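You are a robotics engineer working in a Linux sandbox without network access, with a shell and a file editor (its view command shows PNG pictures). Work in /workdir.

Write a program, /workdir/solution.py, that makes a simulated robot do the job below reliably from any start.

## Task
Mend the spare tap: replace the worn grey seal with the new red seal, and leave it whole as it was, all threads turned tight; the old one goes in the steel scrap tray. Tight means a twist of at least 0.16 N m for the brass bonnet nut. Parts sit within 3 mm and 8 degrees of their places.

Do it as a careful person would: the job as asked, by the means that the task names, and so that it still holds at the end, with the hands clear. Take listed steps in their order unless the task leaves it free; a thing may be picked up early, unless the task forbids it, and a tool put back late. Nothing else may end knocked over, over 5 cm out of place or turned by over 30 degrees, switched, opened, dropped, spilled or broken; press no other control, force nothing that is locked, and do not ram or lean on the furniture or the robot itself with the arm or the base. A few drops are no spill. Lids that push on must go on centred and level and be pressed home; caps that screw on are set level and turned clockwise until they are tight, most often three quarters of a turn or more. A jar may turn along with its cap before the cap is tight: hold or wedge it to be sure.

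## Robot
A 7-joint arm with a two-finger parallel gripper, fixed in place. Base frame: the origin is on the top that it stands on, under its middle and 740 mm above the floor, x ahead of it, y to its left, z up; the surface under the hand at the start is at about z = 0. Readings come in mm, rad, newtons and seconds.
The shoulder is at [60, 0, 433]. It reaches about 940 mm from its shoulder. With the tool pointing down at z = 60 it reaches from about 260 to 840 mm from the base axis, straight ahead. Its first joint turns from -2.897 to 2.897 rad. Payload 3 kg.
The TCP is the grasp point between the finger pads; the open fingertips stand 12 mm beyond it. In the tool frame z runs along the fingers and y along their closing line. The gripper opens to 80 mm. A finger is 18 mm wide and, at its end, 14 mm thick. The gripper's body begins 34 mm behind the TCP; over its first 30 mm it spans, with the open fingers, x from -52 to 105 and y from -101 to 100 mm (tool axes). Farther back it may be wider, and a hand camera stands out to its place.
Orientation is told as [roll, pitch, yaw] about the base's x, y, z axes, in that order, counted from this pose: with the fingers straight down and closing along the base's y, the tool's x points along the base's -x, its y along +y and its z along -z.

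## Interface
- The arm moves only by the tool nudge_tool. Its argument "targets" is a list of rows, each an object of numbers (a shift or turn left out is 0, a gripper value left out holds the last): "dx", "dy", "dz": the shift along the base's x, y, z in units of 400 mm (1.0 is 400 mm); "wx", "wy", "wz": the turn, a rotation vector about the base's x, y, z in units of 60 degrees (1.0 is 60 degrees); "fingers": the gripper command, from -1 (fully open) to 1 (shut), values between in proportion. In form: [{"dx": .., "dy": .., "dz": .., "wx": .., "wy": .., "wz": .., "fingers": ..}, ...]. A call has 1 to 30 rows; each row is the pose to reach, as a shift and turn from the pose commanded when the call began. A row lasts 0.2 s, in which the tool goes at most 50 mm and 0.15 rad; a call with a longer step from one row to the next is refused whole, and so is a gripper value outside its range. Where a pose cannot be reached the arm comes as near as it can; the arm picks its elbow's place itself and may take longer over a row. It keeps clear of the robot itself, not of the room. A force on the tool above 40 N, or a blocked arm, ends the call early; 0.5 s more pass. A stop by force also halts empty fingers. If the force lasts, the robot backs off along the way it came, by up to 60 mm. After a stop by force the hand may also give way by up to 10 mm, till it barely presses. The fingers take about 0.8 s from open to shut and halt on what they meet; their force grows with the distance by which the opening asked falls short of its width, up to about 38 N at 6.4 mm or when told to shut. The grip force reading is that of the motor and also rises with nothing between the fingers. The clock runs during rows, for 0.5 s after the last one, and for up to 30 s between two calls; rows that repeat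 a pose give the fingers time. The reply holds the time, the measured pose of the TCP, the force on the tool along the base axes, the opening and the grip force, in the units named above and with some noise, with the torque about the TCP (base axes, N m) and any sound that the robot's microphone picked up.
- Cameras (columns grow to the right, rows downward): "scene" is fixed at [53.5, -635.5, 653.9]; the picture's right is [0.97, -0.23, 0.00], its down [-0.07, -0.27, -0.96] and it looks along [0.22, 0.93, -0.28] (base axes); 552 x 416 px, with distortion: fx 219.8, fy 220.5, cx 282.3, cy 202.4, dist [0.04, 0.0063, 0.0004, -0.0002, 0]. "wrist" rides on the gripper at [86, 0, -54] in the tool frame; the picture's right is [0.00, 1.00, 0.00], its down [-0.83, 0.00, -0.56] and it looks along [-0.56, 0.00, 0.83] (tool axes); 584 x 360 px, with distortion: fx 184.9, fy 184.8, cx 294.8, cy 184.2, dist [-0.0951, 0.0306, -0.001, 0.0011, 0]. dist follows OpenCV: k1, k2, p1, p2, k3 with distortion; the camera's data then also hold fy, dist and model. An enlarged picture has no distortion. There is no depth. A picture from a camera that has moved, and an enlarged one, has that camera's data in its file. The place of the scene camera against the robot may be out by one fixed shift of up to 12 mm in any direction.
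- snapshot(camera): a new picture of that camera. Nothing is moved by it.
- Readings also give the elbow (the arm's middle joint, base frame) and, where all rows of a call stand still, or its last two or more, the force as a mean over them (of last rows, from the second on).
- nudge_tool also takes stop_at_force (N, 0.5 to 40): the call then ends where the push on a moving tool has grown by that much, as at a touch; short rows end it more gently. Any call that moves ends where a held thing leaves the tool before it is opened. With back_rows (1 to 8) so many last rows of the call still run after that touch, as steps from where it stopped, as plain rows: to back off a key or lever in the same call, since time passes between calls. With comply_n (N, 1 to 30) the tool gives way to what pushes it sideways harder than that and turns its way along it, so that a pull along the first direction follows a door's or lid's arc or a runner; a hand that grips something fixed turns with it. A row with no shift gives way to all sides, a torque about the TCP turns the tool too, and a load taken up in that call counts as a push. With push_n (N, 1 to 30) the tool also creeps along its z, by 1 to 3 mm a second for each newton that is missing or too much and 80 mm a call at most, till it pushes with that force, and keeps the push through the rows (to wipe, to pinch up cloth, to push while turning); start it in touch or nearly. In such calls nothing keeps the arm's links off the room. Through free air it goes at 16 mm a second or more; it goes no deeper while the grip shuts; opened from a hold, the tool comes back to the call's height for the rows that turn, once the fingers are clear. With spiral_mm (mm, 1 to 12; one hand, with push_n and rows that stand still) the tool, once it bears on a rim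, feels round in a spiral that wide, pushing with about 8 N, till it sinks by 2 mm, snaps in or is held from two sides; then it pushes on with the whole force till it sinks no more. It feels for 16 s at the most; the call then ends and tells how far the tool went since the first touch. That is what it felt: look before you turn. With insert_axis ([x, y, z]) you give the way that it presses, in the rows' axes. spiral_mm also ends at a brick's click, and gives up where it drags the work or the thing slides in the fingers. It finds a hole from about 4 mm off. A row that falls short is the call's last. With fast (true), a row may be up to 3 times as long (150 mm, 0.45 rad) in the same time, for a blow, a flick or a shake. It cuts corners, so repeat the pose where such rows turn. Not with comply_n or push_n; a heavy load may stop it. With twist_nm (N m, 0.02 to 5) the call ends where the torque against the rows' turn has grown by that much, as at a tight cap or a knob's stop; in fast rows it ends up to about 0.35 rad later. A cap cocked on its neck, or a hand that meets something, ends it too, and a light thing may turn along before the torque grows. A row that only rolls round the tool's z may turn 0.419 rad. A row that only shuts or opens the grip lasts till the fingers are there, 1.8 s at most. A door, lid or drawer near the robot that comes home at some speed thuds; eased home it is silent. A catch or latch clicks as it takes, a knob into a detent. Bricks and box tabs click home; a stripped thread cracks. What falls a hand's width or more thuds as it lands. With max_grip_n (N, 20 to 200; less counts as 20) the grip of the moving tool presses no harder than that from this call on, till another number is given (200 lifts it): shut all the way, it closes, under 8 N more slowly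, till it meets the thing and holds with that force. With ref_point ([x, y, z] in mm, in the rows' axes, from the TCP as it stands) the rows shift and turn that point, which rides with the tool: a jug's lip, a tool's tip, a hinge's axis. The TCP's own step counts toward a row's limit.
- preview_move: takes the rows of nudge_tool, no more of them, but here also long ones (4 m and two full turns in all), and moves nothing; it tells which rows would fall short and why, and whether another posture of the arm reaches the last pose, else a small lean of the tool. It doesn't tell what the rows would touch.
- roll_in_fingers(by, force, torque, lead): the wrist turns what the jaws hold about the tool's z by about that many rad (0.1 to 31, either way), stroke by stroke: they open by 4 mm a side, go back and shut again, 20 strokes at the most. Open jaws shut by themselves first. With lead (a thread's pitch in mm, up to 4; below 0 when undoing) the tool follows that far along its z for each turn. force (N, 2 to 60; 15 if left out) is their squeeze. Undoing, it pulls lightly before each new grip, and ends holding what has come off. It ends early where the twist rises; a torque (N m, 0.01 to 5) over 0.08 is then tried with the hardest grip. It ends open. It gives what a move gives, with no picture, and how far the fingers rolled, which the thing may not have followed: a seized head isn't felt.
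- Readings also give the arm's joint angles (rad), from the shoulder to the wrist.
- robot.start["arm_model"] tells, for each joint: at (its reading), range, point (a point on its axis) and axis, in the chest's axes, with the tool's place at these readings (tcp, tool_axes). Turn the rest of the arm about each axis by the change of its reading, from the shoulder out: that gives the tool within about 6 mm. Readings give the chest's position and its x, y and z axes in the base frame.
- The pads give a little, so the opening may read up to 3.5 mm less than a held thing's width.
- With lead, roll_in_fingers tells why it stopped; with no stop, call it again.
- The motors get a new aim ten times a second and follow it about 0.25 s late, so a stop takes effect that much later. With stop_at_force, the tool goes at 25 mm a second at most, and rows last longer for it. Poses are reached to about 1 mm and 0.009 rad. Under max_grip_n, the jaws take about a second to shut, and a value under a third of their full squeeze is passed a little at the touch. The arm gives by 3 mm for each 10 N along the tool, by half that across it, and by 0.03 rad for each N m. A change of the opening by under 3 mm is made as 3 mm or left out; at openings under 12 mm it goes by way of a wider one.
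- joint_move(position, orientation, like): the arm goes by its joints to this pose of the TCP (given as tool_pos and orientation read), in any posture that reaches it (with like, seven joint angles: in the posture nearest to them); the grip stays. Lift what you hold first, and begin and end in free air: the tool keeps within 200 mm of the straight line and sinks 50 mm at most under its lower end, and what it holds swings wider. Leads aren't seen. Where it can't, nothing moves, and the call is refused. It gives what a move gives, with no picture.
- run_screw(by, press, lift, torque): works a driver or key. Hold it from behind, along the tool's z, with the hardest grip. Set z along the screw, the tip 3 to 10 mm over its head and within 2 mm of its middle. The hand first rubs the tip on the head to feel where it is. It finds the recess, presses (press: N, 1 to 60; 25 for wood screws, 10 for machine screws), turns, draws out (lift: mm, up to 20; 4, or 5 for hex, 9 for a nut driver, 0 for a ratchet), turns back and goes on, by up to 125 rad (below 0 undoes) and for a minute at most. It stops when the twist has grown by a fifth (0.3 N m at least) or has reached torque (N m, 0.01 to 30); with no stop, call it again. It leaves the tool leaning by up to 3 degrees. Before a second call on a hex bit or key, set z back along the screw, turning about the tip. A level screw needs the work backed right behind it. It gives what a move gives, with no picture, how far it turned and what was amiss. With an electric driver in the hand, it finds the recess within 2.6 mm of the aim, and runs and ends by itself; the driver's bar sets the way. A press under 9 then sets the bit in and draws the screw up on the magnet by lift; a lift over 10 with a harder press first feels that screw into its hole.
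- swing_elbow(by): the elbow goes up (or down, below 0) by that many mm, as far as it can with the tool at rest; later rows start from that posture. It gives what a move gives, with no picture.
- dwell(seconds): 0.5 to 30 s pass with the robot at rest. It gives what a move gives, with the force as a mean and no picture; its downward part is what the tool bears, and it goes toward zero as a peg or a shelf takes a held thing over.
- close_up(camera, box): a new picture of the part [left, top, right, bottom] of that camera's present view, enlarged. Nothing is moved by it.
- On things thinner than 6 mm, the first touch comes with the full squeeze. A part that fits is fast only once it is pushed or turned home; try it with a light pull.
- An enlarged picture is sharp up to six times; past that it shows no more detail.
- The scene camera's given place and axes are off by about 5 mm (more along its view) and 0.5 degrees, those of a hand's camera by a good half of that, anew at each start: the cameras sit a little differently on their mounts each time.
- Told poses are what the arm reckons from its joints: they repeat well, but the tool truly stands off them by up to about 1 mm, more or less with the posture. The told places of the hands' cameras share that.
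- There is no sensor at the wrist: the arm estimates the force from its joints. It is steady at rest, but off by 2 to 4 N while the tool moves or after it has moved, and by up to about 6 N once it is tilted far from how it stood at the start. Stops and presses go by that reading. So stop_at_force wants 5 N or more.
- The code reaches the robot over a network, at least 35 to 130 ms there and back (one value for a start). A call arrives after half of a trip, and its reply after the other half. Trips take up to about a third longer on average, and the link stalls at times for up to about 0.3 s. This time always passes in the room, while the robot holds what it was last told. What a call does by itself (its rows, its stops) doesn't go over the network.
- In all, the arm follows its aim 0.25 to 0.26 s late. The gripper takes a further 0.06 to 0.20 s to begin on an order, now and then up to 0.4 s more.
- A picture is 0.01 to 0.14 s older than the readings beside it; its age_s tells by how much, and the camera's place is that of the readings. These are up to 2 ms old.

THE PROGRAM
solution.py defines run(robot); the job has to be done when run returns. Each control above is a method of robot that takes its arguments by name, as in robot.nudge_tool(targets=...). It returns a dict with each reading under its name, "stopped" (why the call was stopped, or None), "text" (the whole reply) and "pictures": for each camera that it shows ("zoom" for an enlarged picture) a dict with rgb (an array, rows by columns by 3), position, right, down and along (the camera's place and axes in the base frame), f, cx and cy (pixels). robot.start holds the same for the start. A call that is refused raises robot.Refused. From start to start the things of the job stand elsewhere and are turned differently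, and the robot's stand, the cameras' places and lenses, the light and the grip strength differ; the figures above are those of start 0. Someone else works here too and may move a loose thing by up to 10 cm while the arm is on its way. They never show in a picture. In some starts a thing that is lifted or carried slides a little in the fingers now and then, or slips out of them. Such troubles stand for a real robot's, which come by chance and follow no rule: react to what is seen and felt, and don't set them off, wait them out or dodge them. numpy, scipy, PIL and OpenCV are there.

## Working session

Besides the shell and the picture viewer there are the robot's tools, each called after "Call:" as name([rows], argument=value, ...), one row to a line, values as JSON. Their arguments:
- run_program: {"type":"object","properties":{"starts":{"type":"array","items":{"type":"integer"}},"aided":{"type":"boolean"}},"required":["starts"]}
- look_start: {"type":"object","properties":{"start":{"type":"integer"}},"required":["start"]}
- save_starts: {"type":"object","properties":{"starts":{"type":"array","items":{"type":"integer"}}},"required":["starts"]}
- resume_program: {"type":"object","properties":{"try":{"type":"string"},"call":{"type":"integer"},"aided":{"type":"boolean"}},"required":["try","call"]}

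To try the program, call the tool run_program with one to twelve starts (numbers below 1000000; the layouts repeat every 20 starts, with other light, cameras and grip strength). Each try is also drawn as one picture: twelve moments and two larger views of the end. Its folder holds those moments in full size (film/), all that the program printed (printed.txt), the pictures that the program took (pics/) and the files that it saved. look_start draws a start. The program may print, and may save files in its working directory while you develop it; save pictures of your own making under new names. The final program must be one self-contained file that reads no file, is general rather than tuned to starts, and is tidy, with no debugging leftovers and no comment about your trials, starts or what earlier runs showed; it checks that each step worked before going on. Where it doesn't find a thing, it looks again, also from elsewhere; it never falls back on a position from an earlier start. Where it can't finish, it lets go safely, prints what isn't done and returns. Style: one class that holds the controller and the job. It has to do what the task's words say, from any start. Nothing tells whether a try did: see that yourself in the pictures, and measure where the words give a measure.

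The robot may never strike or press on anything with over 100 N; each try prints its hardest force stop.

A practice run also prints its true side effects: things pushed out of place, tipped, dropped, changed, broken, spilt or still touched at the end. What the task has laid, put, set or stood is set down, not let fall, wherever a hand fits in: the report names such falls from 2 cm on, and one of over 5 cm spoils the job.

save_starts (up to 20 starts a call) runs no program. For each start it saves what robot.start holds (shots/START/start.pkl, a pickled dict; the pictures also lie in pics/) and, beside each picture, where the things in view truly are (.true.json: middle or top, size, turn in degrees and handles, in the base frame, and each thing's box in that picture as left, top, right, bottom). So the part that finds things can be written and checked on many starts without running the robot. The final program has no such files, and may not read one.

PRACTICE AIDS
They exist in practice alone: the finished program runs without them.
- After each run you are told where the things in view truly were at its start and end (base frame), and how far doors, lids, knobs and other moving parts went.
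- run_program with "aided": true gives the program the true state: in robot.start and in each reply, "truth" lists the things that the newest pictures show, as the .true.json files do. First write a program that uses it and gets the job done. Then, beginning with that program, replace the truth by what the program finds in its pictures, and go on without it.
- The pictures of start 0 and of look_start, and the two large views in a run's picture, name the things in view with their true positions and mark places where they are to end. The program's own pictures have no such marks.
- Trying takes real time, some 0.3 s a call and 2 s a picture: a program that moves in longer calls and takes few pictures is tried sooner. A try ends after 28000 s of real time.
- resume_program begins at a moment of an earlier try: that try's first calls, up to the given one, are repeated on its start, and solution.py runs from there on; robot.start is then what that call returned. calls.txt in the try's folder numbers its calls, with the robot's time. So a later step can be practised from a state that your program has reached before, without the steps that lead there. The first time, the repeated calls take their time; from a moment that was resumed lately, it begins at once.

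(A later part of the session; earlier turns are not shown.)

Call:
run_program(starts=[1,2,10], aided=true)

```text
start 1: the program ran to its end; ended at 253 s after 166 calls; force stops 21, the hardest at 84 N; side effects: none; picture: runs/014_start1/film.png
truly, at the start (base frame, mm): new red seal middle [598.0, 388.0, 5.0], turned 68.0 degrees; black tap handle middle [492.0, 244.0, 163.0], turned 155.0 degrees; black shroud middle [506.0, 272.0, 109.0], turned 155.0 degrees; scrap top [682.0, 463.0, 4.0], turned -135.0 degrees
truly, at the end (base frame, mm): new red seal middle [688.0, 511.0, 17.0], turned -150.0 degrees; blue tap cartridge middle [507.0, 274.0, 134.0], turned 155.0 degrees; black tap handle middle [381.0, 347.0, 12.0], turned 156.0 degrees; brass bonnet nut middle [506.0, 272.0, 114.0], turned 178.0 degrees; black shroud middle [465.0, 447.0, 41.0], turned 155.0 degrees; scrap top [682.0, 463.0, 4.0], turned -135.0 degrees; steel scrap tray middle [682.0, 463.0, 11.0], turned -135.0 degrees
44 [4.0, 30.0] | in hand [-268.   -38.5 -119.8] 75
press 226.6 [527.6, 294.5, 122.0] [0.002, -0.009, -2.353] F [-3.0, -4.4, 21.3] w 14.4 g 0.1 q35 0.148 -0.216 ['stops so far: 18, the hardest at 84 N']
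press 229.5 [528.0, 294.7, 122.0] [0.004, -0.01, -2.353] F [-4.0, -5.1, 25.8] w 14.4 g 0.0 q35 0.148 -0.218 ['stops so far: 18, the hardest at 84 N']
press 232.5 [527.8, 294.6, 121.9] [0.003, -0.012, -2.353] F [-4.0, -5.5, 29.9] w 14.4 g 0.0 q35 0.148 -0.22 ['stops so far: 18, the hardest at 84 N']
!! 233.7 [526.4, 293.8, 122.8] [0.0, 0.019, -2.348] F [1.7, 1.8, -0.4] w 14.4 g 0.3 q35 0.157 -0.225 ['stops so far: 19, the hardest at 84 N', 'stopped in row 4: the force on the tool passed its limit at 57 N (the ']
    truth new [688.0, 511.0, 17.0] -150.0 44 [4.0, 30.0] | in hand [-268.2  -37.1 -105.8] 75
drift 236.7 [313.5, 447.1, 142.6] [0.005, 0.002, -2.34] F [-0.1, 1.0, 0.4] w 51.5 g 0.1 q35 0.209 -0.278 ['stops so far: 19, the hardest at 84 N']
reset 237.6 [313.8, 446.9, 142.4] [0.004, 0.0, -2.34] F [-0.1, 1.0, 0.3] w 51.5 g 0.1 q35 0.213 -0.274 ['out of reach, approached as far as the arm can: row 1', 'stops so far: 19, the hardest at 84 N']
    truth cart [507.0, 274.0, 134.0] 155.0 1 [101.0, 168.0] | in hand [ -9. 259.  30.] 19
!! moved cart [506.027978   271.91549209] [314.27763396 447.62042694]
!! 240.2 [415.3, 355.0, 104.7] [-0.009, 0.001, -2.339] F [-1.5, 0.9, 0.6] w 51.5 g 0.2 q35 0.175 -0.307 ['stops so far: 20, the hardest at 84 N', 'stopped in row 6: the force on the tool passed its limit at 51 N (the ']
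!! 241.8 [415.2, 356.9, 37.2] [0.026, 0.002, -2.334] F [0.0, -0.2, 1.9] w 51.2 g 0.0 q35 0.058 -0.386 ['stops so far: 21, the hardest at 84 N', 'stopped in row 4: the force on the tool passed its limit at 71 N (the ']
grip cart 243.0 [414.9, 356.8, 37.0] [0.025, 0.003, -2.333] F [0.6, -0.8, -0.6] w 0.0 g 29.5 q35 0.059 -0.387 ['stops so far: 21, the hardest at 84 N']
    truth cart [507.0, 274.0, 134.0] 155.0 1 [101.0, 168.0] | in hand [ -3.8 123.8  97. ] 19
STOP lost cart
    truth handle [381.0, 347.0, 12.0] 156.0 0 [0.0, 24.0] | in hand [ -29.8   18.1 -317.8] -160
    truth shroud [465.0, 447.0, 41.0] 155.0 0 [0.0, 83.0] | in hand [ 100.5   26.5 -288.8] -161
    truth nut [506.0, 272.0, 114.0] 178.0 0 [83.0, 145.0] | in hand [   2.4 -124.  -215.8] -138
    truth cart [507.0, 274.0, 134.0] 155.0 0 [101.0, 167.0] | in hand [   4.5 -123.4 -195.8] -161
    truth new [688.0, 511.0, 17.0] -150.0 44 [4.0, 30.0] | in hand [ 300.9  -90.5 -312.8] -106

start 2: the program ran to its end; ended at 237 s after 156 calls; force stops 21, the hardest at 134 N; side effects: none; picture: runs/014_start2/film.png
truly, at the start (base frame, mm): new red seal middle [95.0, -299.0, 5.0], turned 30.0 degrees; black tap handle middle [322.0, -285.0, 163.0], turned -115.0 degrees; black shroud middle [293.0, -272.0, 109.0], turned -115.0 degrees; scrap top [177.0, -176.0, 4.0], turned -91.0 degrees; leaflet middle [377.0, 0.0, 133.0], turned -48.0 degrees; steel scrap tray middle [177.0, -176.0, 11.0], turned -91.0 degrees
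truly, at the end (base frame, mm): new red seal middle [71.0, -334.0, 5.0], turned 3.0 degrees; blue tap cartridge middle [292.0, -271.0, 134.0], turned -115.0 degrees; black tap handle middle [224.0, -394.0, 12.0], turned -82.0 degrees; brass bonnet nut middle [293.0, -272.0, 114.0], turned 168.0 degrees; black shroud middle [309.0, -452.0, 41.0], turned -144.0 degrees; scrap top [178.0, -176.0, 4.0], turned -91.0 degrees; steel scrap tray middle [178.0, -176.0, 11.0], turned -91.0 degrees; leaflet middle [377.0, 0.0, 133.0], turned -48.0 degrees

seal [  95. -299.    5.] -1.4542697672971285 31.532987322119453
    truth new [56.0, -227.0, 5.0] 33.0 0 [0.0, 9.0] | in hand [-76.8 -30.6 -48.6] -154
!! moved seal
seal [  56. -227.    5.] 1.6115843513074812 13.003586604377048
    truth new [56.0, -227.0, 5.0] 33.0 0 [0.0, 9.0] | in hand [  0.    0.  -48.2] 31
table 219.0 [56.0, -226.6, 12.5] [0.003, 0.003, 1.614] F [-1.1, 1.0, 2.8] w 40.3 g 0.1 q35 0.162 -2.569 ['stops so far: 19, the hardest at 134 N', 'stopped in row 8: the force on the tool changed by as much as was aske']
grip new 220.7 [56.0, -226.6, 13.4] [0.004, -0.005, 1.614] F [-0.4, 1.1, 1.8] w 26.4 g 4.1 q35 0.152 -2.555 ['stops so far: 19, the hardest at 134 N']
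again 221.6 [56.0, -226.7, 13.4] [0.004, -0.005, 1.614] F [-0.3, 1.3, 1.8] w 26.4 g 4.3 q35 0.152 -2.555 ['stops so far: 19, the hardest at 134 N']
    truth new [56.0, -227.0, 5.0] 33.0 0 [0.0, 9.0] | in hand [-0.3  0.  -8.4] 31
!! 227.8 [263.2, -269.0, 140.7] [0.009, 0.018, -0.302] F [-2.0, 1.7, 4.6] w 25.1 g 0.2 q35 -0.845 -2.128 ['stops so far: 20, the hardest at 134 N', 'stopped in row 16: the force on the tool passed its limit at 81 N (the']
drift 227.8 [263.2, -269.0, 140.7] [0.009, 0.018, -0.302] F [-2.0, 1.7, 4.6] w 25.1 g 0.2 q35 -0.845 -2.128 ['stops so far: 20, the hardest at 134 N', 'stopped in row 16: the force on the tool passed its limit at 81 N (the']
reset 228.8 [263.0, -269.3, 140.4] [0.009, 0.019, -0.305] F [-1.6, 2.9, 1.2] w 25.4 g 0.7 q35 -0.766 -2.22 ['out of reach, approached as far as the arm can: row 1', 'stops so far: 20, the hardest at 134 N']
!! 230.0 [266.1, -261.8, 139.1] [0.011, 0.021, -0.351] F [-5.3, 1.8, 2.5] w 17.5 g 1.2 q35 -0.775 -2.199 ['stops so far: 21, the hardest at 134 N', 'stopped in row 2: the force on the tool passed its limit at 55 N (the ']
STOP lost new
!! 231.3 [266.7, -262.2, 225.9] [0.0, -0.01, -0.352] F [1.0, -1.3, 1.0] w 26.1 g 0.1 q35 -0.871 -2.66 ['out of reach, approached as far as the arm can: row 3 (row 3: joint 6,', 'stops so far: 21, the hardest at 134 N']
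    truth handle [224.0, -394.0, 12.0] -82.0 0 [0.0, 24.0] | in hand [ -45.5  130.9 -213.9] -135
    truth shroud [309.0, -452.0, 41.0] -144.0 0 [0.0, 83.0] | in hand [-148.3  125.8 -184.9] 163
    truth nut [293.0, -272.0, 114.0] 168.0 0 [83.0, 145.0] | in hand [ -26.9   -8.1 -111.9] 115
    truth cart [292.0, -271.0, 134.0] -115.0 0 [101.0, 167.0] | in hand [-25.5  -8.2 -91.9] -168
    truth new [71.0, -334.0, 5.0] 3.0 0 [0.0, 9.0] | in hand [ 112.7  175.3 -220.9] -50

start 10: the program ran to its end; ended at 249 s after 167 calls; force stops 23, the hardest at 113 N; side effects: none; picture: runs/014_start10/film.png
truly, at the start (base frame, mm): new red seal middle [212.0, -372.0, 5.0], turned 148.0 degrees; black tap handle middle [126.0, -430.0, 163.0], turned -160.0 degrees; black shroud middle [115.0, -400.0, 109.0], turned -160.0 degrees; scrap top [80.0, -261.0, 4.0], turned -19.0 degrees
truly, at the end (base frame, mm): new red seal middle [317.0, -382.0, 5.0], turned -177.0 degrees; blue tap cartridge middle [115.0, -399.0, 134.0], turned -161.0 degrees; black tap handle middle [-22.0, -422.0, 12.0], turned -132.0 degrees; brass bonnet nut middle [115.0, -400.0, 114.0], turned 134.0 degrees; black shroud middle [-15.0, -524.0, 41.0], turned -160.0 degrees; scrap top [80.0, -261.0, 4.0], turned -19.0 degrees; steel scrap tray middle [80.0, -261.0, 11.0], turned -19.0 degrees; leaflet middle [413.0, -203.0, 133.0], turned -78.0 degrees
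382.0, 5.0] -177.0 0 [0.0, 9.0] | in hand [  -3.1  154.9 -121.8] 5
!! 234.8 [156.6, -380.3, 136.9] [0.004, 0.01, -1.562] F [0.4, 0.6, 1.5] w 4.8 g 0.1 q35 -0.168 0.335 ['stops so far: 19, the hardest at 113 N', 'stopped in row 2: the force on the tool passed its limit at 50 N (the ']
drift 234.8 [156.6, -380.3, 136.9] [0.004, 0.01, -1.562] F [0.4, 0.6, 1.5] w 4.8 g 0.1 q35 -0.168 0.335 ['stops so far: 19, the hardest at 113 N', 'stopped in row 2: the force on the tool passed its limit at 50 N (the ']
reset 235.7 [156.7, -380.3, 136.9] [0.005, 0.01, -1.562] F [-0.1, 0.9, 1.6] w 4.8 g 0.2 q35 -0.166 0.339 ['out of reach, approached as far as the arm can: row 1', 'stops so far: 19, the hardest at 113 N']
!! 236.6 [148.0, -376.3, 136.9] [0.001, 0.005, -1.525] F [0.7, 2.8, 3.8] w 0.0 g 0.1 q35 -0.168 0.326 ['stops so far: 20, the hardest at 113 N', 'stopped in row 2: the force on the tool passed its limit at 50 N (the ']
    truth cart [117.0, -397.0, 134.0] -160.0 5 [100.0, 169.0] | in hand [ 19.3 -31.9  -2.9] 17
!! moved cart [ 117.78664633 -399.16129303] [-142.39804912 -363.3087979 ]
!! 237.6 [147.5, -376.4, 137.6] [0.0, 0.011, -1.515] F [3.1, 2.8, 3.2] w 0.0 g 0.0 q35 -0.173 0.319 ['stops so far: 21, the hardest at 113 N', 'stopped in row 1: the force on the tool passed its limit at 48 N (the ']
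!! 238.6 [151.7, -376.9, 131.4] [-0.009, 0.0, -1.511] F [1.6, 3.4, 4.4] w 0.0 g 0.0 q35 -0.166 0.33 ['stops so far: 22, the hardest at 113 N', 'stopped in row 3: the force on the tool passed its limit at 40 N (the ']
grip cart 239.4 [151.8, -376.9, 131.5] [-0.007, 0.002, -1.511] F [1.2, 3.6, 4.3] w 0.0 g 0.1 q35 -0.161 0.332 ['stops so far: 22, the hardest at 113 N']
    truth cart [115.0, -399.0, 134.0] -160.0 2 [101.0, 168.0] | in hand [ 19.9 -38.1   2.5] 17
!! 240.5 [154.6, -377.7, 127.3] [-0.011, -0.01, -1.511] F [0.6, 2.9, 5.1] w 0.0 g 0.0 q35 -0.154 0.342 ['stops so far: 23, the hardest at 113 N', 'stopped in row 3: the force on the tool passed its limit at 65 N (the ']
STOP lost cart
    truth handle [-22.0, -422.0, 12.0] -132.0 0 [0.0, 24.0] | in hand [ -33.6  179.1 -317.2] -135
    truth shroud [-15.0, -524.0, 41.0] -160.0 0 [0.0, 83.0] | in hand [-135.9  178.  -288.2] -163
    truth nut [115.0, -400.0, 114.0] 134.0 0 [83.0, 145.0] | in hand [ -19.6   41.  -215.2] 131
    truth cart [115.0, -399.0, 134.0] -161.0 2 [101.0, 168.0] | in hand [ -18.6   41.  -195.2] -164
    truth new [317.0, -382.0, 5.0] -177.0 0 [0.0, 9.0] | in hand [ -13.4 -161.7 -324.2] 180
```

```bash
cd /workdir && ls && ls dev runs && cat dev/aided1.py
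```

```text
dev
pics
runs
shots
solution.py
start0
dev:
aided1.py
e1.py
e10.py
e2.py
e3.py
e4.py
e5.py
e6.py
e7.py
e8.py
e9.py
grid.py
lib.py
mk.sh

runs:
002_start0
003_start18
004_start0
005_start0
006_start0
007_start20
008_start20
009_start20
010_start40
011_start20
012_start20
013_start20
014_start1
014_start10
014_start2
import numpy as np, cv2, pickle
from scipy.spatial.transform import Rotation as Rot
R0=np.diag([-1.,1.,-1.])
def Rz(a): return Rot.from_rotvec([0,0,a]).as_matrix()
def wrap(a): return (a+np.pi)%(2*np.pi)-np.pi
def azim(p): return np.arctan2(p[1],p[0]-60)
def reach(p): return np.hypot(p[1],p[0]-60)
def project(c,P):
    P=np.asarray(P,float)
    q=(P-np.array(c['position']))@np.array([c['right'],c['down'],c['along']]).T
    x,y=q[...,0]/q[...,2],q[...,1]/q[...,2]
    if 'dist' in c:
        k1,k2,p1,p2,k3=c['dist']; r2=x*x+y*y; f=1+k1*r2+k2*r2**2+k3*r2**3
        x,y=x*f+2*p1*x*y+p2*(r2+2*x*x),y*f+p1*(r2+2*y*y)+2*p2*x*y
    return np.stack([c['cx']+c['f']*x,c['cy']+c.get('fy',c['f'])*y],-1)
PARTS=dict(handle=dict(n='black tap handle',home=153,h=24,r=18,g=14),shroud=dict(n='black shroud',home=67,h=83,r=26.5,g=70),
  nut=dict(n='brass bonnet nut',home=79,h=62,r=22.3,g=57),cart=dict(n='blue tap cartridge',home=101,h=66,r=13.6,g=34),
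  old=dict(n='worn grey seal',home=92,h=9,r=13.8,g=14),new=dict(n='new red seal',home=92,h=9,r=13.8,g=14))
class Stop(Exception): pass
class J:
    def __init__(s,robot):
        s.r=robot; s.truth={}; s.log=[]; s.take(robot.start); s.p=s.mp.copy(); s.yaw=s.last['orientation'][2]; s.R=s.mR
        c=robot.start['pictures']['wrist']; s.c0=c
        s.mount=(s.mR.T@(np.array(c['position'])-s.mp),s.mR.T@np.array([c['right'],c['down'],c['along']]).T)
        s.parked={}; s.held=None; s.top=178
        for k in ('scene','wrist'): s.rec('start_'+k,robot.start['pictures'][k],robot.start)
    def take(s,r):
        if 'tool_pos' in r:
            s.last=r; s.mp=np.array(r['tool_pos'],float); s.mR=Rot.from_euler('xyz',r['orientation']).as_matrix()@R0
        for t in r.get('truth',[]) or []: s.truth[t['name']]=t
        return r
    def rec(s,tag,pic,r):
        q={k:v for k,v in pic.items() if k!='rgb'}; q['png']=cv2.imencode('.png',pic['rgb'])[1]
        s.log.append(dict(tag=tag,pic=q,p=s.mp.copy(),R=s.mR.copy(),width=s.last['width'],truth=r.get('truth'),q=s.last['joint angles']))
    def sh(s,tag=''):
        r=s.last
        extra=[l for l in r['text'].split('\n') if l.split(':')[0] not in ('time','tool_pos','orientation','wrist_force','torque','width','grip_force','joint angles','elbow','chest position','chest axes',"joints allow a turn about the tool's z of",'mean force')]
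        print(tag,r['time'],r['tool_pos'],r['orientation'],'F',r['wrist_force'],'w',r['width'],'g',r['grip_force'],'q35',r['joint angles'][2],r['joint angles'][4],[e[:70] for e in extra])
    def resync(s):
        s.p=s.mp.copy(); s.R=s.mR.copy(); s.yaw+=wrap(s.last['orientation'][2]-s.yaw)
    def call(s,poses,width=None,**kw):
        rows=[]
        for p,R in poses:
            d=(p-s.p)/400; w=Rot.from_matrix(R@s.R.T).as_rotvec()/(np.pi/3)
            row=dict(zip(('dx','dy','dz','wx','wy','wz'),map(float,np.r_[d,w])))
            if width is not None: row['fingers']=float(np.clip(1-width/40,-1,1))
            rows.append(row)
        r=s.take(s.r.nudge_tool(targets=rows,**kw))
        if r['stopped'] or 'push_n' in kw or 'out of reach' in r['text'] or np.linalg.norm(s.mp-poses[-1][0])>15:
            if r['stopped'] and 'as much as was asked' not in r['stopped'] or 'out of reach' in r['text']: s.sh('!!')
            s.resync()
        else:
            s.p,s.R=poses[-1][0].copy(),poses[-1][1]
        if s.held and (s.last['width']<PARTS[s.held]['r']*2-9): raise Stop('lost '+s.held)
        return r
    def path(s,p,yaw,step=40,polar=False):
        p=np.array(p,float)
        n=max(1,int(np.ceil(max(np.linalg.norm(p-s.p)*(1.2 if polar else 1)/step,abs(yaw-s.yaw)/0.13))))
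        f=np.arange(1,n+1)/n; P=s.p+f[:,None]*(p-s.p)
        if polar:
            a=azim(s.p)+f*(azim(p)-azim(s.p)); r=reach(s.p)+f*(reach(p)-reach(s.p)); P[:,0]=60+r*np.cos(a); P[:,1]=r*np.sin(a)
        return P,s.yaw+f*(yaw-s.yaw)
    def move(s,p,yaw=None,step=40,polar=False,**kw):
        yaw=s.yaw if yaw is None else yaw
        P,Y=s.path(p,yaw,step,polar); m=20 if abs(yaw-s.yaw)>2.5 else 30
        for i in range(0,len(P),m):
            r=s.call([(a,Rz(b)@R0) for a,b in zip(P[i:i+m],Y[i:i+m])],**kw)
            if r['stopped']: break
            s.yaw=Y[i:i+m][-1]
        return r
    def toz(s,z,**kw): return s.move([s.p[0],s.p[1],z],**kw)
    def grip(s,w,**kw): return s.call([(s.p,s.R)],width=w,**kw)
    def push(s,f,n=8,**kw): return s.call([(s.p,s.R)]*n,push_n=f,**kw)
    def snap(s,tag,c='wrist'):
        r=s.take(s.r.snapshot(camera=c)); s.rec(tag,r['pictures'][c],r)
    def zoom(s,tag,P,half):
        c=dict(s.c0); M=s.mR@s.mount[1]; c.update(position=s.mp+s.mR@s.mount[0],right=M[:,0],down=M[:,1],along=M[:,2])
        uv=project(c,P); d=(np.array(P)-c['position'])@c['along']; h,w=360,584
        hh=min(h/2,max(half*c['f']/d,h/12)); hw=hh*w/h
        l=np.clip(uv[0]-hw,0,w-2*hw); t=np.clip(uv[1]-hh,0,h-2*hh)
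        r=s.take(s.r.close_up(camera='wrist',box=[int(v) for v in (l,t,l+2*hw,t+2*hh)])); s.rec(tag,r['pictures']['zoom'],r)
    def legal(s,p,yaw,m=0.25):
        mid=azim(p)+0.785
        return mid+np.clip(wrap(yaw-mid),-2.862+m,2.862-m)
    def obstacles(s,skip=()):
        pts=[]; a=np.linspace(0,6.28,16)
        def cyl(c,r,z): pts.append(np.c_[c[0]+r*np.cos(a),c[1]+r*np.sin(a),np.full(16,z)]); pts.append(np.array([[c[0],c[1],z]]))
        def box(c,yaw,hx,hy,z):
            u,v=np.meshgrid(np.linspace(-hx,hx,12),np.linspace(-hy,hy,12)); pts.append(np.c_[u.ravel(),v.ravel(),np.zeros(144)]@Rz(yaw).T+[c[0],c[1],z])
        if 'tap' not in skip:
            cyl(s.tap,28,min(s.top,150)); cyl(s.tap,18,s.top); box(s.tap,s.lever-0.35,68,40,22)
            for t in np.linspace(30,130,8): cyl(s.tap+t*np.array([np.cos(s.lever),np.sin(s.lever)]),12,60+t*0.55)
        L=s.truth.get('leaflet')
        if L:
            u,v=np.meshgrid(np.linspace(-210,210,30),np.linspace(0,1,20)); u=u.ravel(); v=v.ravel()
            for sg in (-1,1): pts.append(np.c_[u,sg*96*(1-v),265*v]@Rz(np.radians(L['yaw'])).T+[L['centre'][0],L['centre'][1],0])
        box([0,0],0,200,160,100)
        if 'tray' not in skip: box(s.truth['scrap']['top'],np.radians(s.truth['scrap']['yaw']),55,45,22)
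        if 'new' not in skip and s.new_loose: cyl(s.truth['new red seal']['centre'],14,9)
        for k,(c,y) in s.parked.items():
            if k in skip: continue
            cyl(c,PARTS[k]['r'],PARTS[k]['h'])
            if k=='handle':
                for t in (30,45,60,75): cyl(c+t*np.array([np.cos(y),np.sin(y)]),7,24)
        return np.vstack(pts)
    def clear(s,obs,p,yaw,w,part=None):
        q=(obs-p)@Rz(yaw)
        B=[(-12,12,w/2+16,-13),(-14,14,w/2+28,8),(-34,34,102,34),(-107,54,24,34)]
        if part: P=PARTS[part]; B.append((-P['r'],80 if part=='handle' else P['r'],P['r'],-P['g']))
        return min(np.sqrt(np.maximum(0,np.maximum(x0-q[:,0],q[:,0]-x1))**2+np.maximum(0,abs(q[:,1])-hy)**2+np.maximum(0,z-q[:,2])**2).min() for x0,x1,hy,z in B)
    def travel(s,p,yaw,width=None):
        obs=s.obstacles(); P,Y=s.path([p[0],p[1],s.p[2]],yaw,15,True); z=max(s.p[2],p[2])
        while min(s.clear(obs,np.r_[a[:2],z],b,80 if not s.held else s.last['width'],s.held) for a,b in zip(P,Y))<12: z+=10
        if z>s.p[2]+0.5: s.toz(z)
        s.move([p[0],p[1],z],yaw,polar=True,width=width)
        q=s.last['joint angles']
        if abs(q[2])>0.15 and reach(p)>350:
            s.sh('drift')
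            s.take(s.r.swing_elbow(by=300)); s.resync(); q=s.last['joint angles']; az=azim(p)
            if z>150:
                s.take(s.r.joint_move(position=[float(p[0]),float(p[1]),float(z)],orientation=[0,0,float(wrap(yaw))],like=[az,q[1],0,q[3],0,q[5],az-yaw])); s.resync()
            s.sh('reset')
        s.move(p,yaw)
    def best_yaw(s,p,w,skip,prefer,part=None):
        obs=s.obstacles(skip); Y=azim(p)+np.arange(-1.7,3.3,0.1)
        sc=[min(30,s.clear(obs,np.array(p),y,w,part))-2*abs(y-prefer) for y in Y]; y=Y[int(np.argmax(sc))]
        return y,s.clear(obs,np.array(p),y,w,part)
    def choose_spot(s,k):
        P=PARTS[k]; obs=s.obstacles(); best=None
        keep=[np.array(s.truth['scrap']['top'][:2]),np.array(s.truth['new red seal']['centre'][:2])]
        L=s.truth.get('leaflet')
        for r in range(100,261,20):
            for a in np.arange(0,6.28,0.15):
                c=s.tap+r*np.array([np.cos(a),np.sin(a)])
                if not 380<reach(c)<680: continue
                cost=r*0.3+sum(max(0,135-np.linalg.norm(c-q)) for q in keep)+sum(max(0,100-np.linalg.norm(c-q[0])) for q in s.parked.values())
                if L: cost+=max(0,260+((np.r_[c,0]-L['centre'])@Rz(np.radians(L['yaw'])))[1])
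                if best and cost>best[0]: continue
                for dy in (0,-0.5,0.5,-1,1,-1.5,1.5):
                    y=s.legal(c,s.tyaw+dy)
                    cc=cost+abs(dy)*8+6*max(0,30-s.clear(obs,np.r_[c,P['g']],y,min(80,2*P['r']+24),k))
                    if best is None or cc<best[0]: best=(cc,c,y)
        return best[1],best[2]
    def tr(s,k):
        t=s.truth.get(PARTS[k]['n'])
        if t: print('    truth',k,t['centre'],t['yaw'],t['tilt'],t['foot_top_z'],'| in hand',np.round((np.array(t['centre'])-s.mp)@Rz(s.yaw),1),round(np.degrees(wrap(np.radians(t['yaw']+90)-s.yaw))))
    def inhand(s,k,tag):
        P=PARTS[k]; s.zoom(tag+'_'+k,s.mp+[0,0,P['h']/2-P['g']],max(22,P['h']*0.62)); s.tr(k)
    def look(s,k,c,z0,tag):
        P=PARTS[k]; s.zoom(tag+'_'+k,[c[0],c[1],z0+P['h']/2],45 if k=='handle' else max(22,P['h']*0.62)); s.tr(k)
    def park(s,k):
        P=PARTS[k]; c,y=s.choose_spot(k); print('spot',k,c.round(),round(y,2))
        s.travel([c[0],c[1],P['g']+12],y); s.inhand(k,'prepark')
        s.toz(P['g']-5,step=1.5,stop_at_force=5); s.sh('down '+k)
        s.held=None; s.grip(min(80,2*P['r']+20)); s.parked[k]=(c,s.lever+y-s.tyaw); s.py=getattr(s,'py',{}); s.py[k]=y
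        s.toz(P['h']+38); s.look(k,c,0,'parked')
    def fetch(s,k):
        P=PARTS[k]; c,_=s.parked[k]
        s.travel([c[0],c[1],P['h']+38],s.py[k],width=min(80,2*P['r']+24)); s.look(k,c,0,'fetch')
        t=s.truth[P['n']]; cc=np.array(t['centre'][:2]); yy=np.radians(t['yaw']+90)
        cc=cc-{'handle':31,'cart':-2.3}.get(k,0)*np.array([np.cos(yy),np.sin(yy)])
        if np.linalg.norm(cc-c)>2.5: print('!! moved',k,cc,c); c=cc; s.move([c[0],c[1],s.p[2]])
        s.toz(P['g'],step=20); s.grip(0); s.sh('grip '+k); s.held=k; del s.parked[k]; s.inhand(k,'gripped')
        s.toz(P['g']+25,step=15)
        s.travel([*s.tap,s.top+8+P['g']],s.tyaw); s.inhand(k,'hover')
    def job(s):
        T=s.truth['black shroud']; s.tap=np.array(T['centre'][:2]); s.lever=np.radians(T['yaw']+90); s.new_loose=True
        s.tyaw=s.legal(s.tap,s.lever); az=azim(s.tap)
        d=s.tap-s.p[:2]; s.move(s.p,s.legal(s.p,np.arctan2(d[1],d[0]))); s.snap('aim')
        s.move([*s.tap,350],az-1.6,polar=True)
        for i,j in enumerate((-1.6,0,1.6,3.2)):
            s.move([*s.tap,350],az+j); s.snap(f'survey{i}'); s.zoom(f'dots_far{i}',[*s.tap,177],20)
        for i,j in enumerate((3.2,1.6,0,-1.6)):
            s.move([*s.tap,260 if i%2==0 else 215],az+j); s.zoom(f'dots{i}',[*s.tap,170],28)
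        s.move([*s.tap,215],s.tyaw); s.look('handle',s.tap,153,'ontap')
        for k,t in s.truth.items(): print('   ',t)
        for k,top in (('handle',167),('shroud',167),('nut',167),('cart',111)):
            P=PARTS[k]
            if k!='handle': s.travel([*s.tap,200],s.tyaw,width=min(80,2*P['r']+24)); s.look(k,s.tap,P['home'],'ontap')
            s.toz(P['home']+P['g'],step=20,width=min(80,2*P['r']+24))
            if k=='nut':
                s.take(s.r.roll_in_fingers(by=-25,lead=-2,force=30)); s.sh('undo'); s.yaw=azim(s.tap)-s.last['joint angles'][6]; s.resync(); s.move([*s.tap,s.p[2]])
            s.grip(0); s.sh('grip '+k); s.held=k; s.inhand(k,'gripped0')
            s.toz(s.p[2]+16,step=3); s.sh('pulled'); s.top=top
            s.toz(top+10+P['g'],step=15); s.inhand(k,'lifted'); s.park(k)
        s.travel([*s.tap,135],s.tyaw,width=36); s.look('old',s.tap,92,'ontap')
        s.toz(110,step=15); s.toz(100,step=1,stop_at_force=5); s.sh('boss'); s.toz(s.mp[2]+1.5)
        s.grip(24); s.sh('grip old'); s.held='old'; s.toz(128,step=2); s.toz(140); s.inhand('old','lifted')
        t=np.array(s.truth['scrap']['top']); y,cl=s.best_yaw([t[0],t[1],18],34,('tray',),s.yaw); print('tray',t,y,cl)
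        s.travel([t[0],t[1],100],y); s.snap('tray'); t=np.array(s.truth['scrap']['top']); s.move([t[0],t[1],100]); s.toz(26)
        s.toz(12,step=1.5,stop_at_force=5); s.sh('down old'); s.held=None; s.grip(36); s.toz(70); s.look('old',t,4,'parked')
        t=np.array(s.truth['new red seal']['centre'])
        for i in range(3):
            y,cl=s.best_yaw([t[0],t[1],14],42,('new',),s.yaw); print('seal',t,y,cl)
            s.travel([t[0],t[1],55],y,width=40); s.look('new',t,0,'fetch'); s.snap('fetchwide_new'); t2=np.array(s.truth['new red seal']['centre'])
            if np.linalg.norm(t-t2)<2: break
            print('!! moved seal'); t=t2
        s.toz(20,step=20); s.toz(8,step=1,stop_at_force=5); s.sh('table'); s.toz(s.mp[2]+1.2)
        s.grip(25.5); s.sh('grip new'); s.call([(s.p,s.R)]*2); s.sh('again'); s.held='new'; s.new_loose=False; s.inhand('new','gripped'); s.toz(40,step=15)
        s.travel([*s.tap,131],s.tyaw); s.inhand('new','hover')
        s.toz(116,step=1,stop_at_force=12); s.sh('started'); s.held=None; s.grip(36); s.toz(137); s.grip(14.5); s.look('new',s.tap,100,'started')
        s.move([*s.tap,120],step=1.5,stop_at_force=6)
        for f in (20,26,30):
            s.push(f,12); s.sh('press')
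            if s.mp[2]<115.5: break
        s.move([*s.tap,140],step=10); s.look('new',s.tap,92,'home')
        s.fetch('cart'); s.toz(130,step=1,stop_at_force=8); s.sh('cart in'); s.push(10); s.sh('cart push'); s.held=None; s.grip(48); s.top=167
        s.move([*s.tap,200]); s.look('cart',s.tap,101,'home')
        s.fetch('nut'); s.toz(155,step=2.5,stop_at_force=8); s.sh('nut in'); s.toz(135,step=1,stop_at_force=6); s.push(5); s.sh('nut on'); s.held=None
        r=s.take(s.r.roll_in_fingers(by=25,lead=2,force=30,torque=0.4)); s.sh('screw'); s.yaw=azim(s.tap)-s.last['joint angles'][6]; s.resync()
        s.move([*s.tap,200]); s.move([*s.tap,200],s.tyaw); s.look('nut',s.tap,79,'home')
        s.fetch('shroud'); s.toz(155,step=2.5,stop_at_force=8); s.sh('shroud in'); s.toz(132,step=1,stop_at_force=6); s.sh('shroud on')
        for f in (12,18,24,30):
            r=s.push(f,5); s.sh('push')
            if 'snap' in r['text']: break
        s.held=None; s.grip(80); s.move([*s.tap,200]); s.look('shroud',s.tap,67,'home')
        s.fetch('handle'); s.toz(160,step=1,stop_at_force=6); s.sh('handle on')
        for f in (10,18): s.push(f,5); s.sh('push')
        s.held=None; s.grip(60); s.move([*s.tap,215]); s.look('handle',s.tap,153,'home'); print('DONE')
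def run(robot):
    j=J(robot)
    try: j.job()
    except (Stop,robot.Refused) as e:
        print('STOP',e); j.held=None; j.snap('lost0'); j.snap('lost_scene','scene'); j.resync(); j.toz(330); j.snap('lost1'); j.move(j.p,j.legal(j.p,j.yaw+3.14)); j.snap('lost2')
        for k in PARTS: j.tr(k)
    finally: pickle.dump(j.log,open('log.pkl','wb'))
```

```bash
cd /workdir && for s in 1 2 10; do echo == $s; grep -n -i -E "undo|roll" runs/014_start$s/printed.txt | cut -c1-400; cat runs/014_start$s/calls.txt | grep -i roll | cut -c1-300; done
```

```text
== 1
28:undo 147.0 [505.1, 273.0, 141.0] [0.002, -0.004, -1.627] F [0.8, -0.4, 0.4] w 67.5 g 0.0 q35 0.759 -0.911 ['fingers rolled: -13.282', 'strokes: 6']
66 147.0 s roll_in_fingers
== 2
28:undo 142.9 [292.8, -272.1, 139.6] [0.01, 0.003, -3.046] F [1.3, -0.1, 0.7] w 67.7 g 0.0 q35 0.555 -0.963 ['fingers rolled: -13.107', 'strokes: 6']
67 142.9 s roll_in_fingers
== 10
26:undo 135.7 [114.8, -400.0, 140.2] [-0.004, 0.004, 2.799] F [0.1, 0.6, 1.9] w 67.7 g 0.1 q35 0.579 -0.808 ['fingers rolled: -13.456', 'strokes: 6']
64 135.7 s roll_in_fingers
```

```bash
cd /workdir && cat dev/grid.py && ls shots/0 shots/0/pics && python3 - <<'E'
import pickle,json
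d=pickle.load(open('shots/0/start.pkl','rb'))
for k,v in d.items():
    if k!='pictures': print(k,str(v)[:700])
for k,v in d['pictures'].items():
    print(k,{a:b for a,b in v.items() if a!='rgb'})
import glob
for f in glob.glob('shots/0/pics/*scene*.true.json'):
    for t in json.load(open(f))['things']: print(t)
E
```

```text
import sys,cv2,numpy as np,glob,os
def grid(files,out,cols=3,rot=False,gain=None,scale=1):
    ims=[]
    for f in files:
        im=cv2.imread(f)
        if rot: im=im[::-1,::-1].copy()
        if gain: im=np.clip(255*(im/255.)**gain,0,255).astype(np.uint8)
        if scale!=1: im=cv2.resize(im,None,fx=scale,fy=scale,interpolation=cv2.INTER_AREA if scale<1 else cv2.INTER_CUBIC)
        cv2.putText(im,os.path.basename(f)[:-4],(3,14),0,0.5,(0,255,255),1)
        ims.append(im)
    h=max(i.shape[0] for i in ims); w=max(i.shape[1] for i in ims)
    ims=[cv2.copyMakeBorder(i,0,h-i.shape[0],0,w-i.shape[1],0) for i in ims]
    while len(ims)%cols: ims.append(ims[0]*0)
    cv2.imwrite(out,np.vstack([np.hstack(ims[k:k+cols]) for k in range(0,len(ims),cols)]))
if __name__=='__main__':
    import argparse
    p=argparse.ArgumentParser(); p.add_argument('files',nargs='+'); p.add_argument('-o',default='/workdir/pics/g.png'); p.add_argument('-c',type=int,default=3); p.add_argument('-r',action='store_true'); p.add_argument('-g',type=float); p.add_argument('-s',type=float,default=1)
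    a=p.parse_args(); grid(a.files,a.o,a.c,a.r,a.g,a.s)
shots/0:
pics
start.pkl

shots/0/pics:
000_scene.json
000_scene.png
000_scene.true.json
000_wrist.json
000_wrist.png
000_wrist.true.json
stopped None
text time: 0.0
tool_pos: [284.5, 261.3, 448.7]
orientation: [0.002, 0.0, 0.0]
wrist_force: [-0.1, -0.1, -0.2]
torque: [0.01, -0.02, -0.01]
width: 79.9
grip_force: 0.0
joint angles: [0.843, -0.66, 0.016, 2.641, 0.012, 1.161, 0.852]
elbow: [-27.0, -94.9, 733.0]
chest position: [-0.0, -0.1, 432.9]
chest axes: [[1.0, 0.0, 0.0], [0.0, 1.0, 0.0], [0.0, 0.0, 1.0]]
time 0.0
tool_pos [284.5, 261.3, 448.7]
orientation [0.002, 0.0, 0.0]
wrist_force [-0.1, -0.1, -0.2]
torque [0.01, -0.02, -0.01]
width 79.9
grip_force 0.0
joint angles [0.843, -0.66, 0.016, 2.641, 0.012, 1.161, 0.852]
elbow [-27.0, -94.9, 733.0]
chest position [-0.0, -0.1, 432.9]
chest axes [[1.0, 0.0, 0.0], [0.0, 1.0, 0.0], [0.0, 0.0, 1.0]]
arm_model {'at': [0.84317, -0.66043, 0.01588, 2.64138, 0.01169, 1.16012, 0.85102], 'range': [[-2.86234, 2.86234], [-1.72788, 1.72788], [-2.86234, 2.86234], [0.10472, 3.03687], [-2.86234, 2.86234], [-0.57596, 3.12414], [-3.64774, 2.07694]], 'point': [[60.0, 0.0, 0.0], [60.0, 0.0, 0.0], [-68.9, -144.8, 249.6], [-26.6, -95.2, 300.2], [226.5, 195.0, 222.7], [226.5, 195.0, 222.7], [284.4, 261.3, 115.7]], 'axis': [[0.0, 0.0, 1.0], [-0.7468, 0.6651, 0.0], [-0.408, -0.4581, 0.7897], [-0.755, 0.6557, -0.0097], [0.6042, 0.6898, -0.3988], [-0.752, 0.6592, 0.001], [-0.0005, 0.0009, -1.0]], 'slides': [False, False, False, False, False, False, False], 'tcp': [284.4, 261.3, 15.7], 'tool_axes': [[-1.0, 0.0, 0.0005], 
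scene {'position': array([  53.5, -635.5,  653.9]), 'right': array([ 0.9724, -0.2331,  0.    ]), 'down': array([-0.065 , -0.2711, -0.9604]), 'along': array([ 0.2239,  0.9339, -0.2788]), 'f': 219.8, 'cx': 282.3, 'cy': 202.4, 'fy': 220.5, 'dist': array([ 0.04  ,  0.0063,  0.0004, -0.0002,  0.    ]), 'model': 'radial', 'age_s': 0.047}
wrist {'position': array([197.2, 262.6, 503.1]), 'right': array([4.0e-04, 1.0e+00, 1.7e-03]), 'down': array([ 0.8269, -0.0012,  0.5624]), 'along': array([ 0.5624,  0.0013, -0.8269]), 'f': 184.9, 'cx': 294.8, 'cy': 184.2, 'fy': 184.8, 'dist': array([-0.0951,  0.0306, -0.001 ,  0.0011,  0.    ]), 'model': 'radial', 'age_s': 0.03}
{'name': 'new red seal', 'centre': [391.0, 67.0, 5.0], 'size': [28.0, 27.0, 9.0], 'yaw': 91.0, 'tilt': 0, 'foot_top_z': [0.0, 9.0], 'box': [317, 302, 324, 309]}
{'name': 'black tap handle', 'centre': [579.0, 76.0, 163.0], 'size': [36.0, 98.0, 24.0], 'yaw': -70.0, 'tilt': 4, 'foot_top_z': [147.0, 178.0], 'box': [354, 259, 372, 271]}
{'name': 'black shroud', 'centre': [550.0, 65.0, 109.0], 'size': [53.0, 53.0, 83.0], 'yaw': -70.0, 'tilt': 0, 'foot_top_z': [67.0, 150.0], 'box': [350, 267, 365, 291]}
{'name': 'scrap', 'top': [517.0, -45.0, 4.0], 'size': [104.0, 84.0], 'yaw': 71.0}
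{'name': 'leaflet', 'centre': [442.0, 249.0, 133.0], 'size': [420.0, 193.0, 265.0], 'yaw': 0.0, 'tilt': 0, 'foot_top_z': [0.0, 265.0], 'box': [269, 220, 360, 299]}
```

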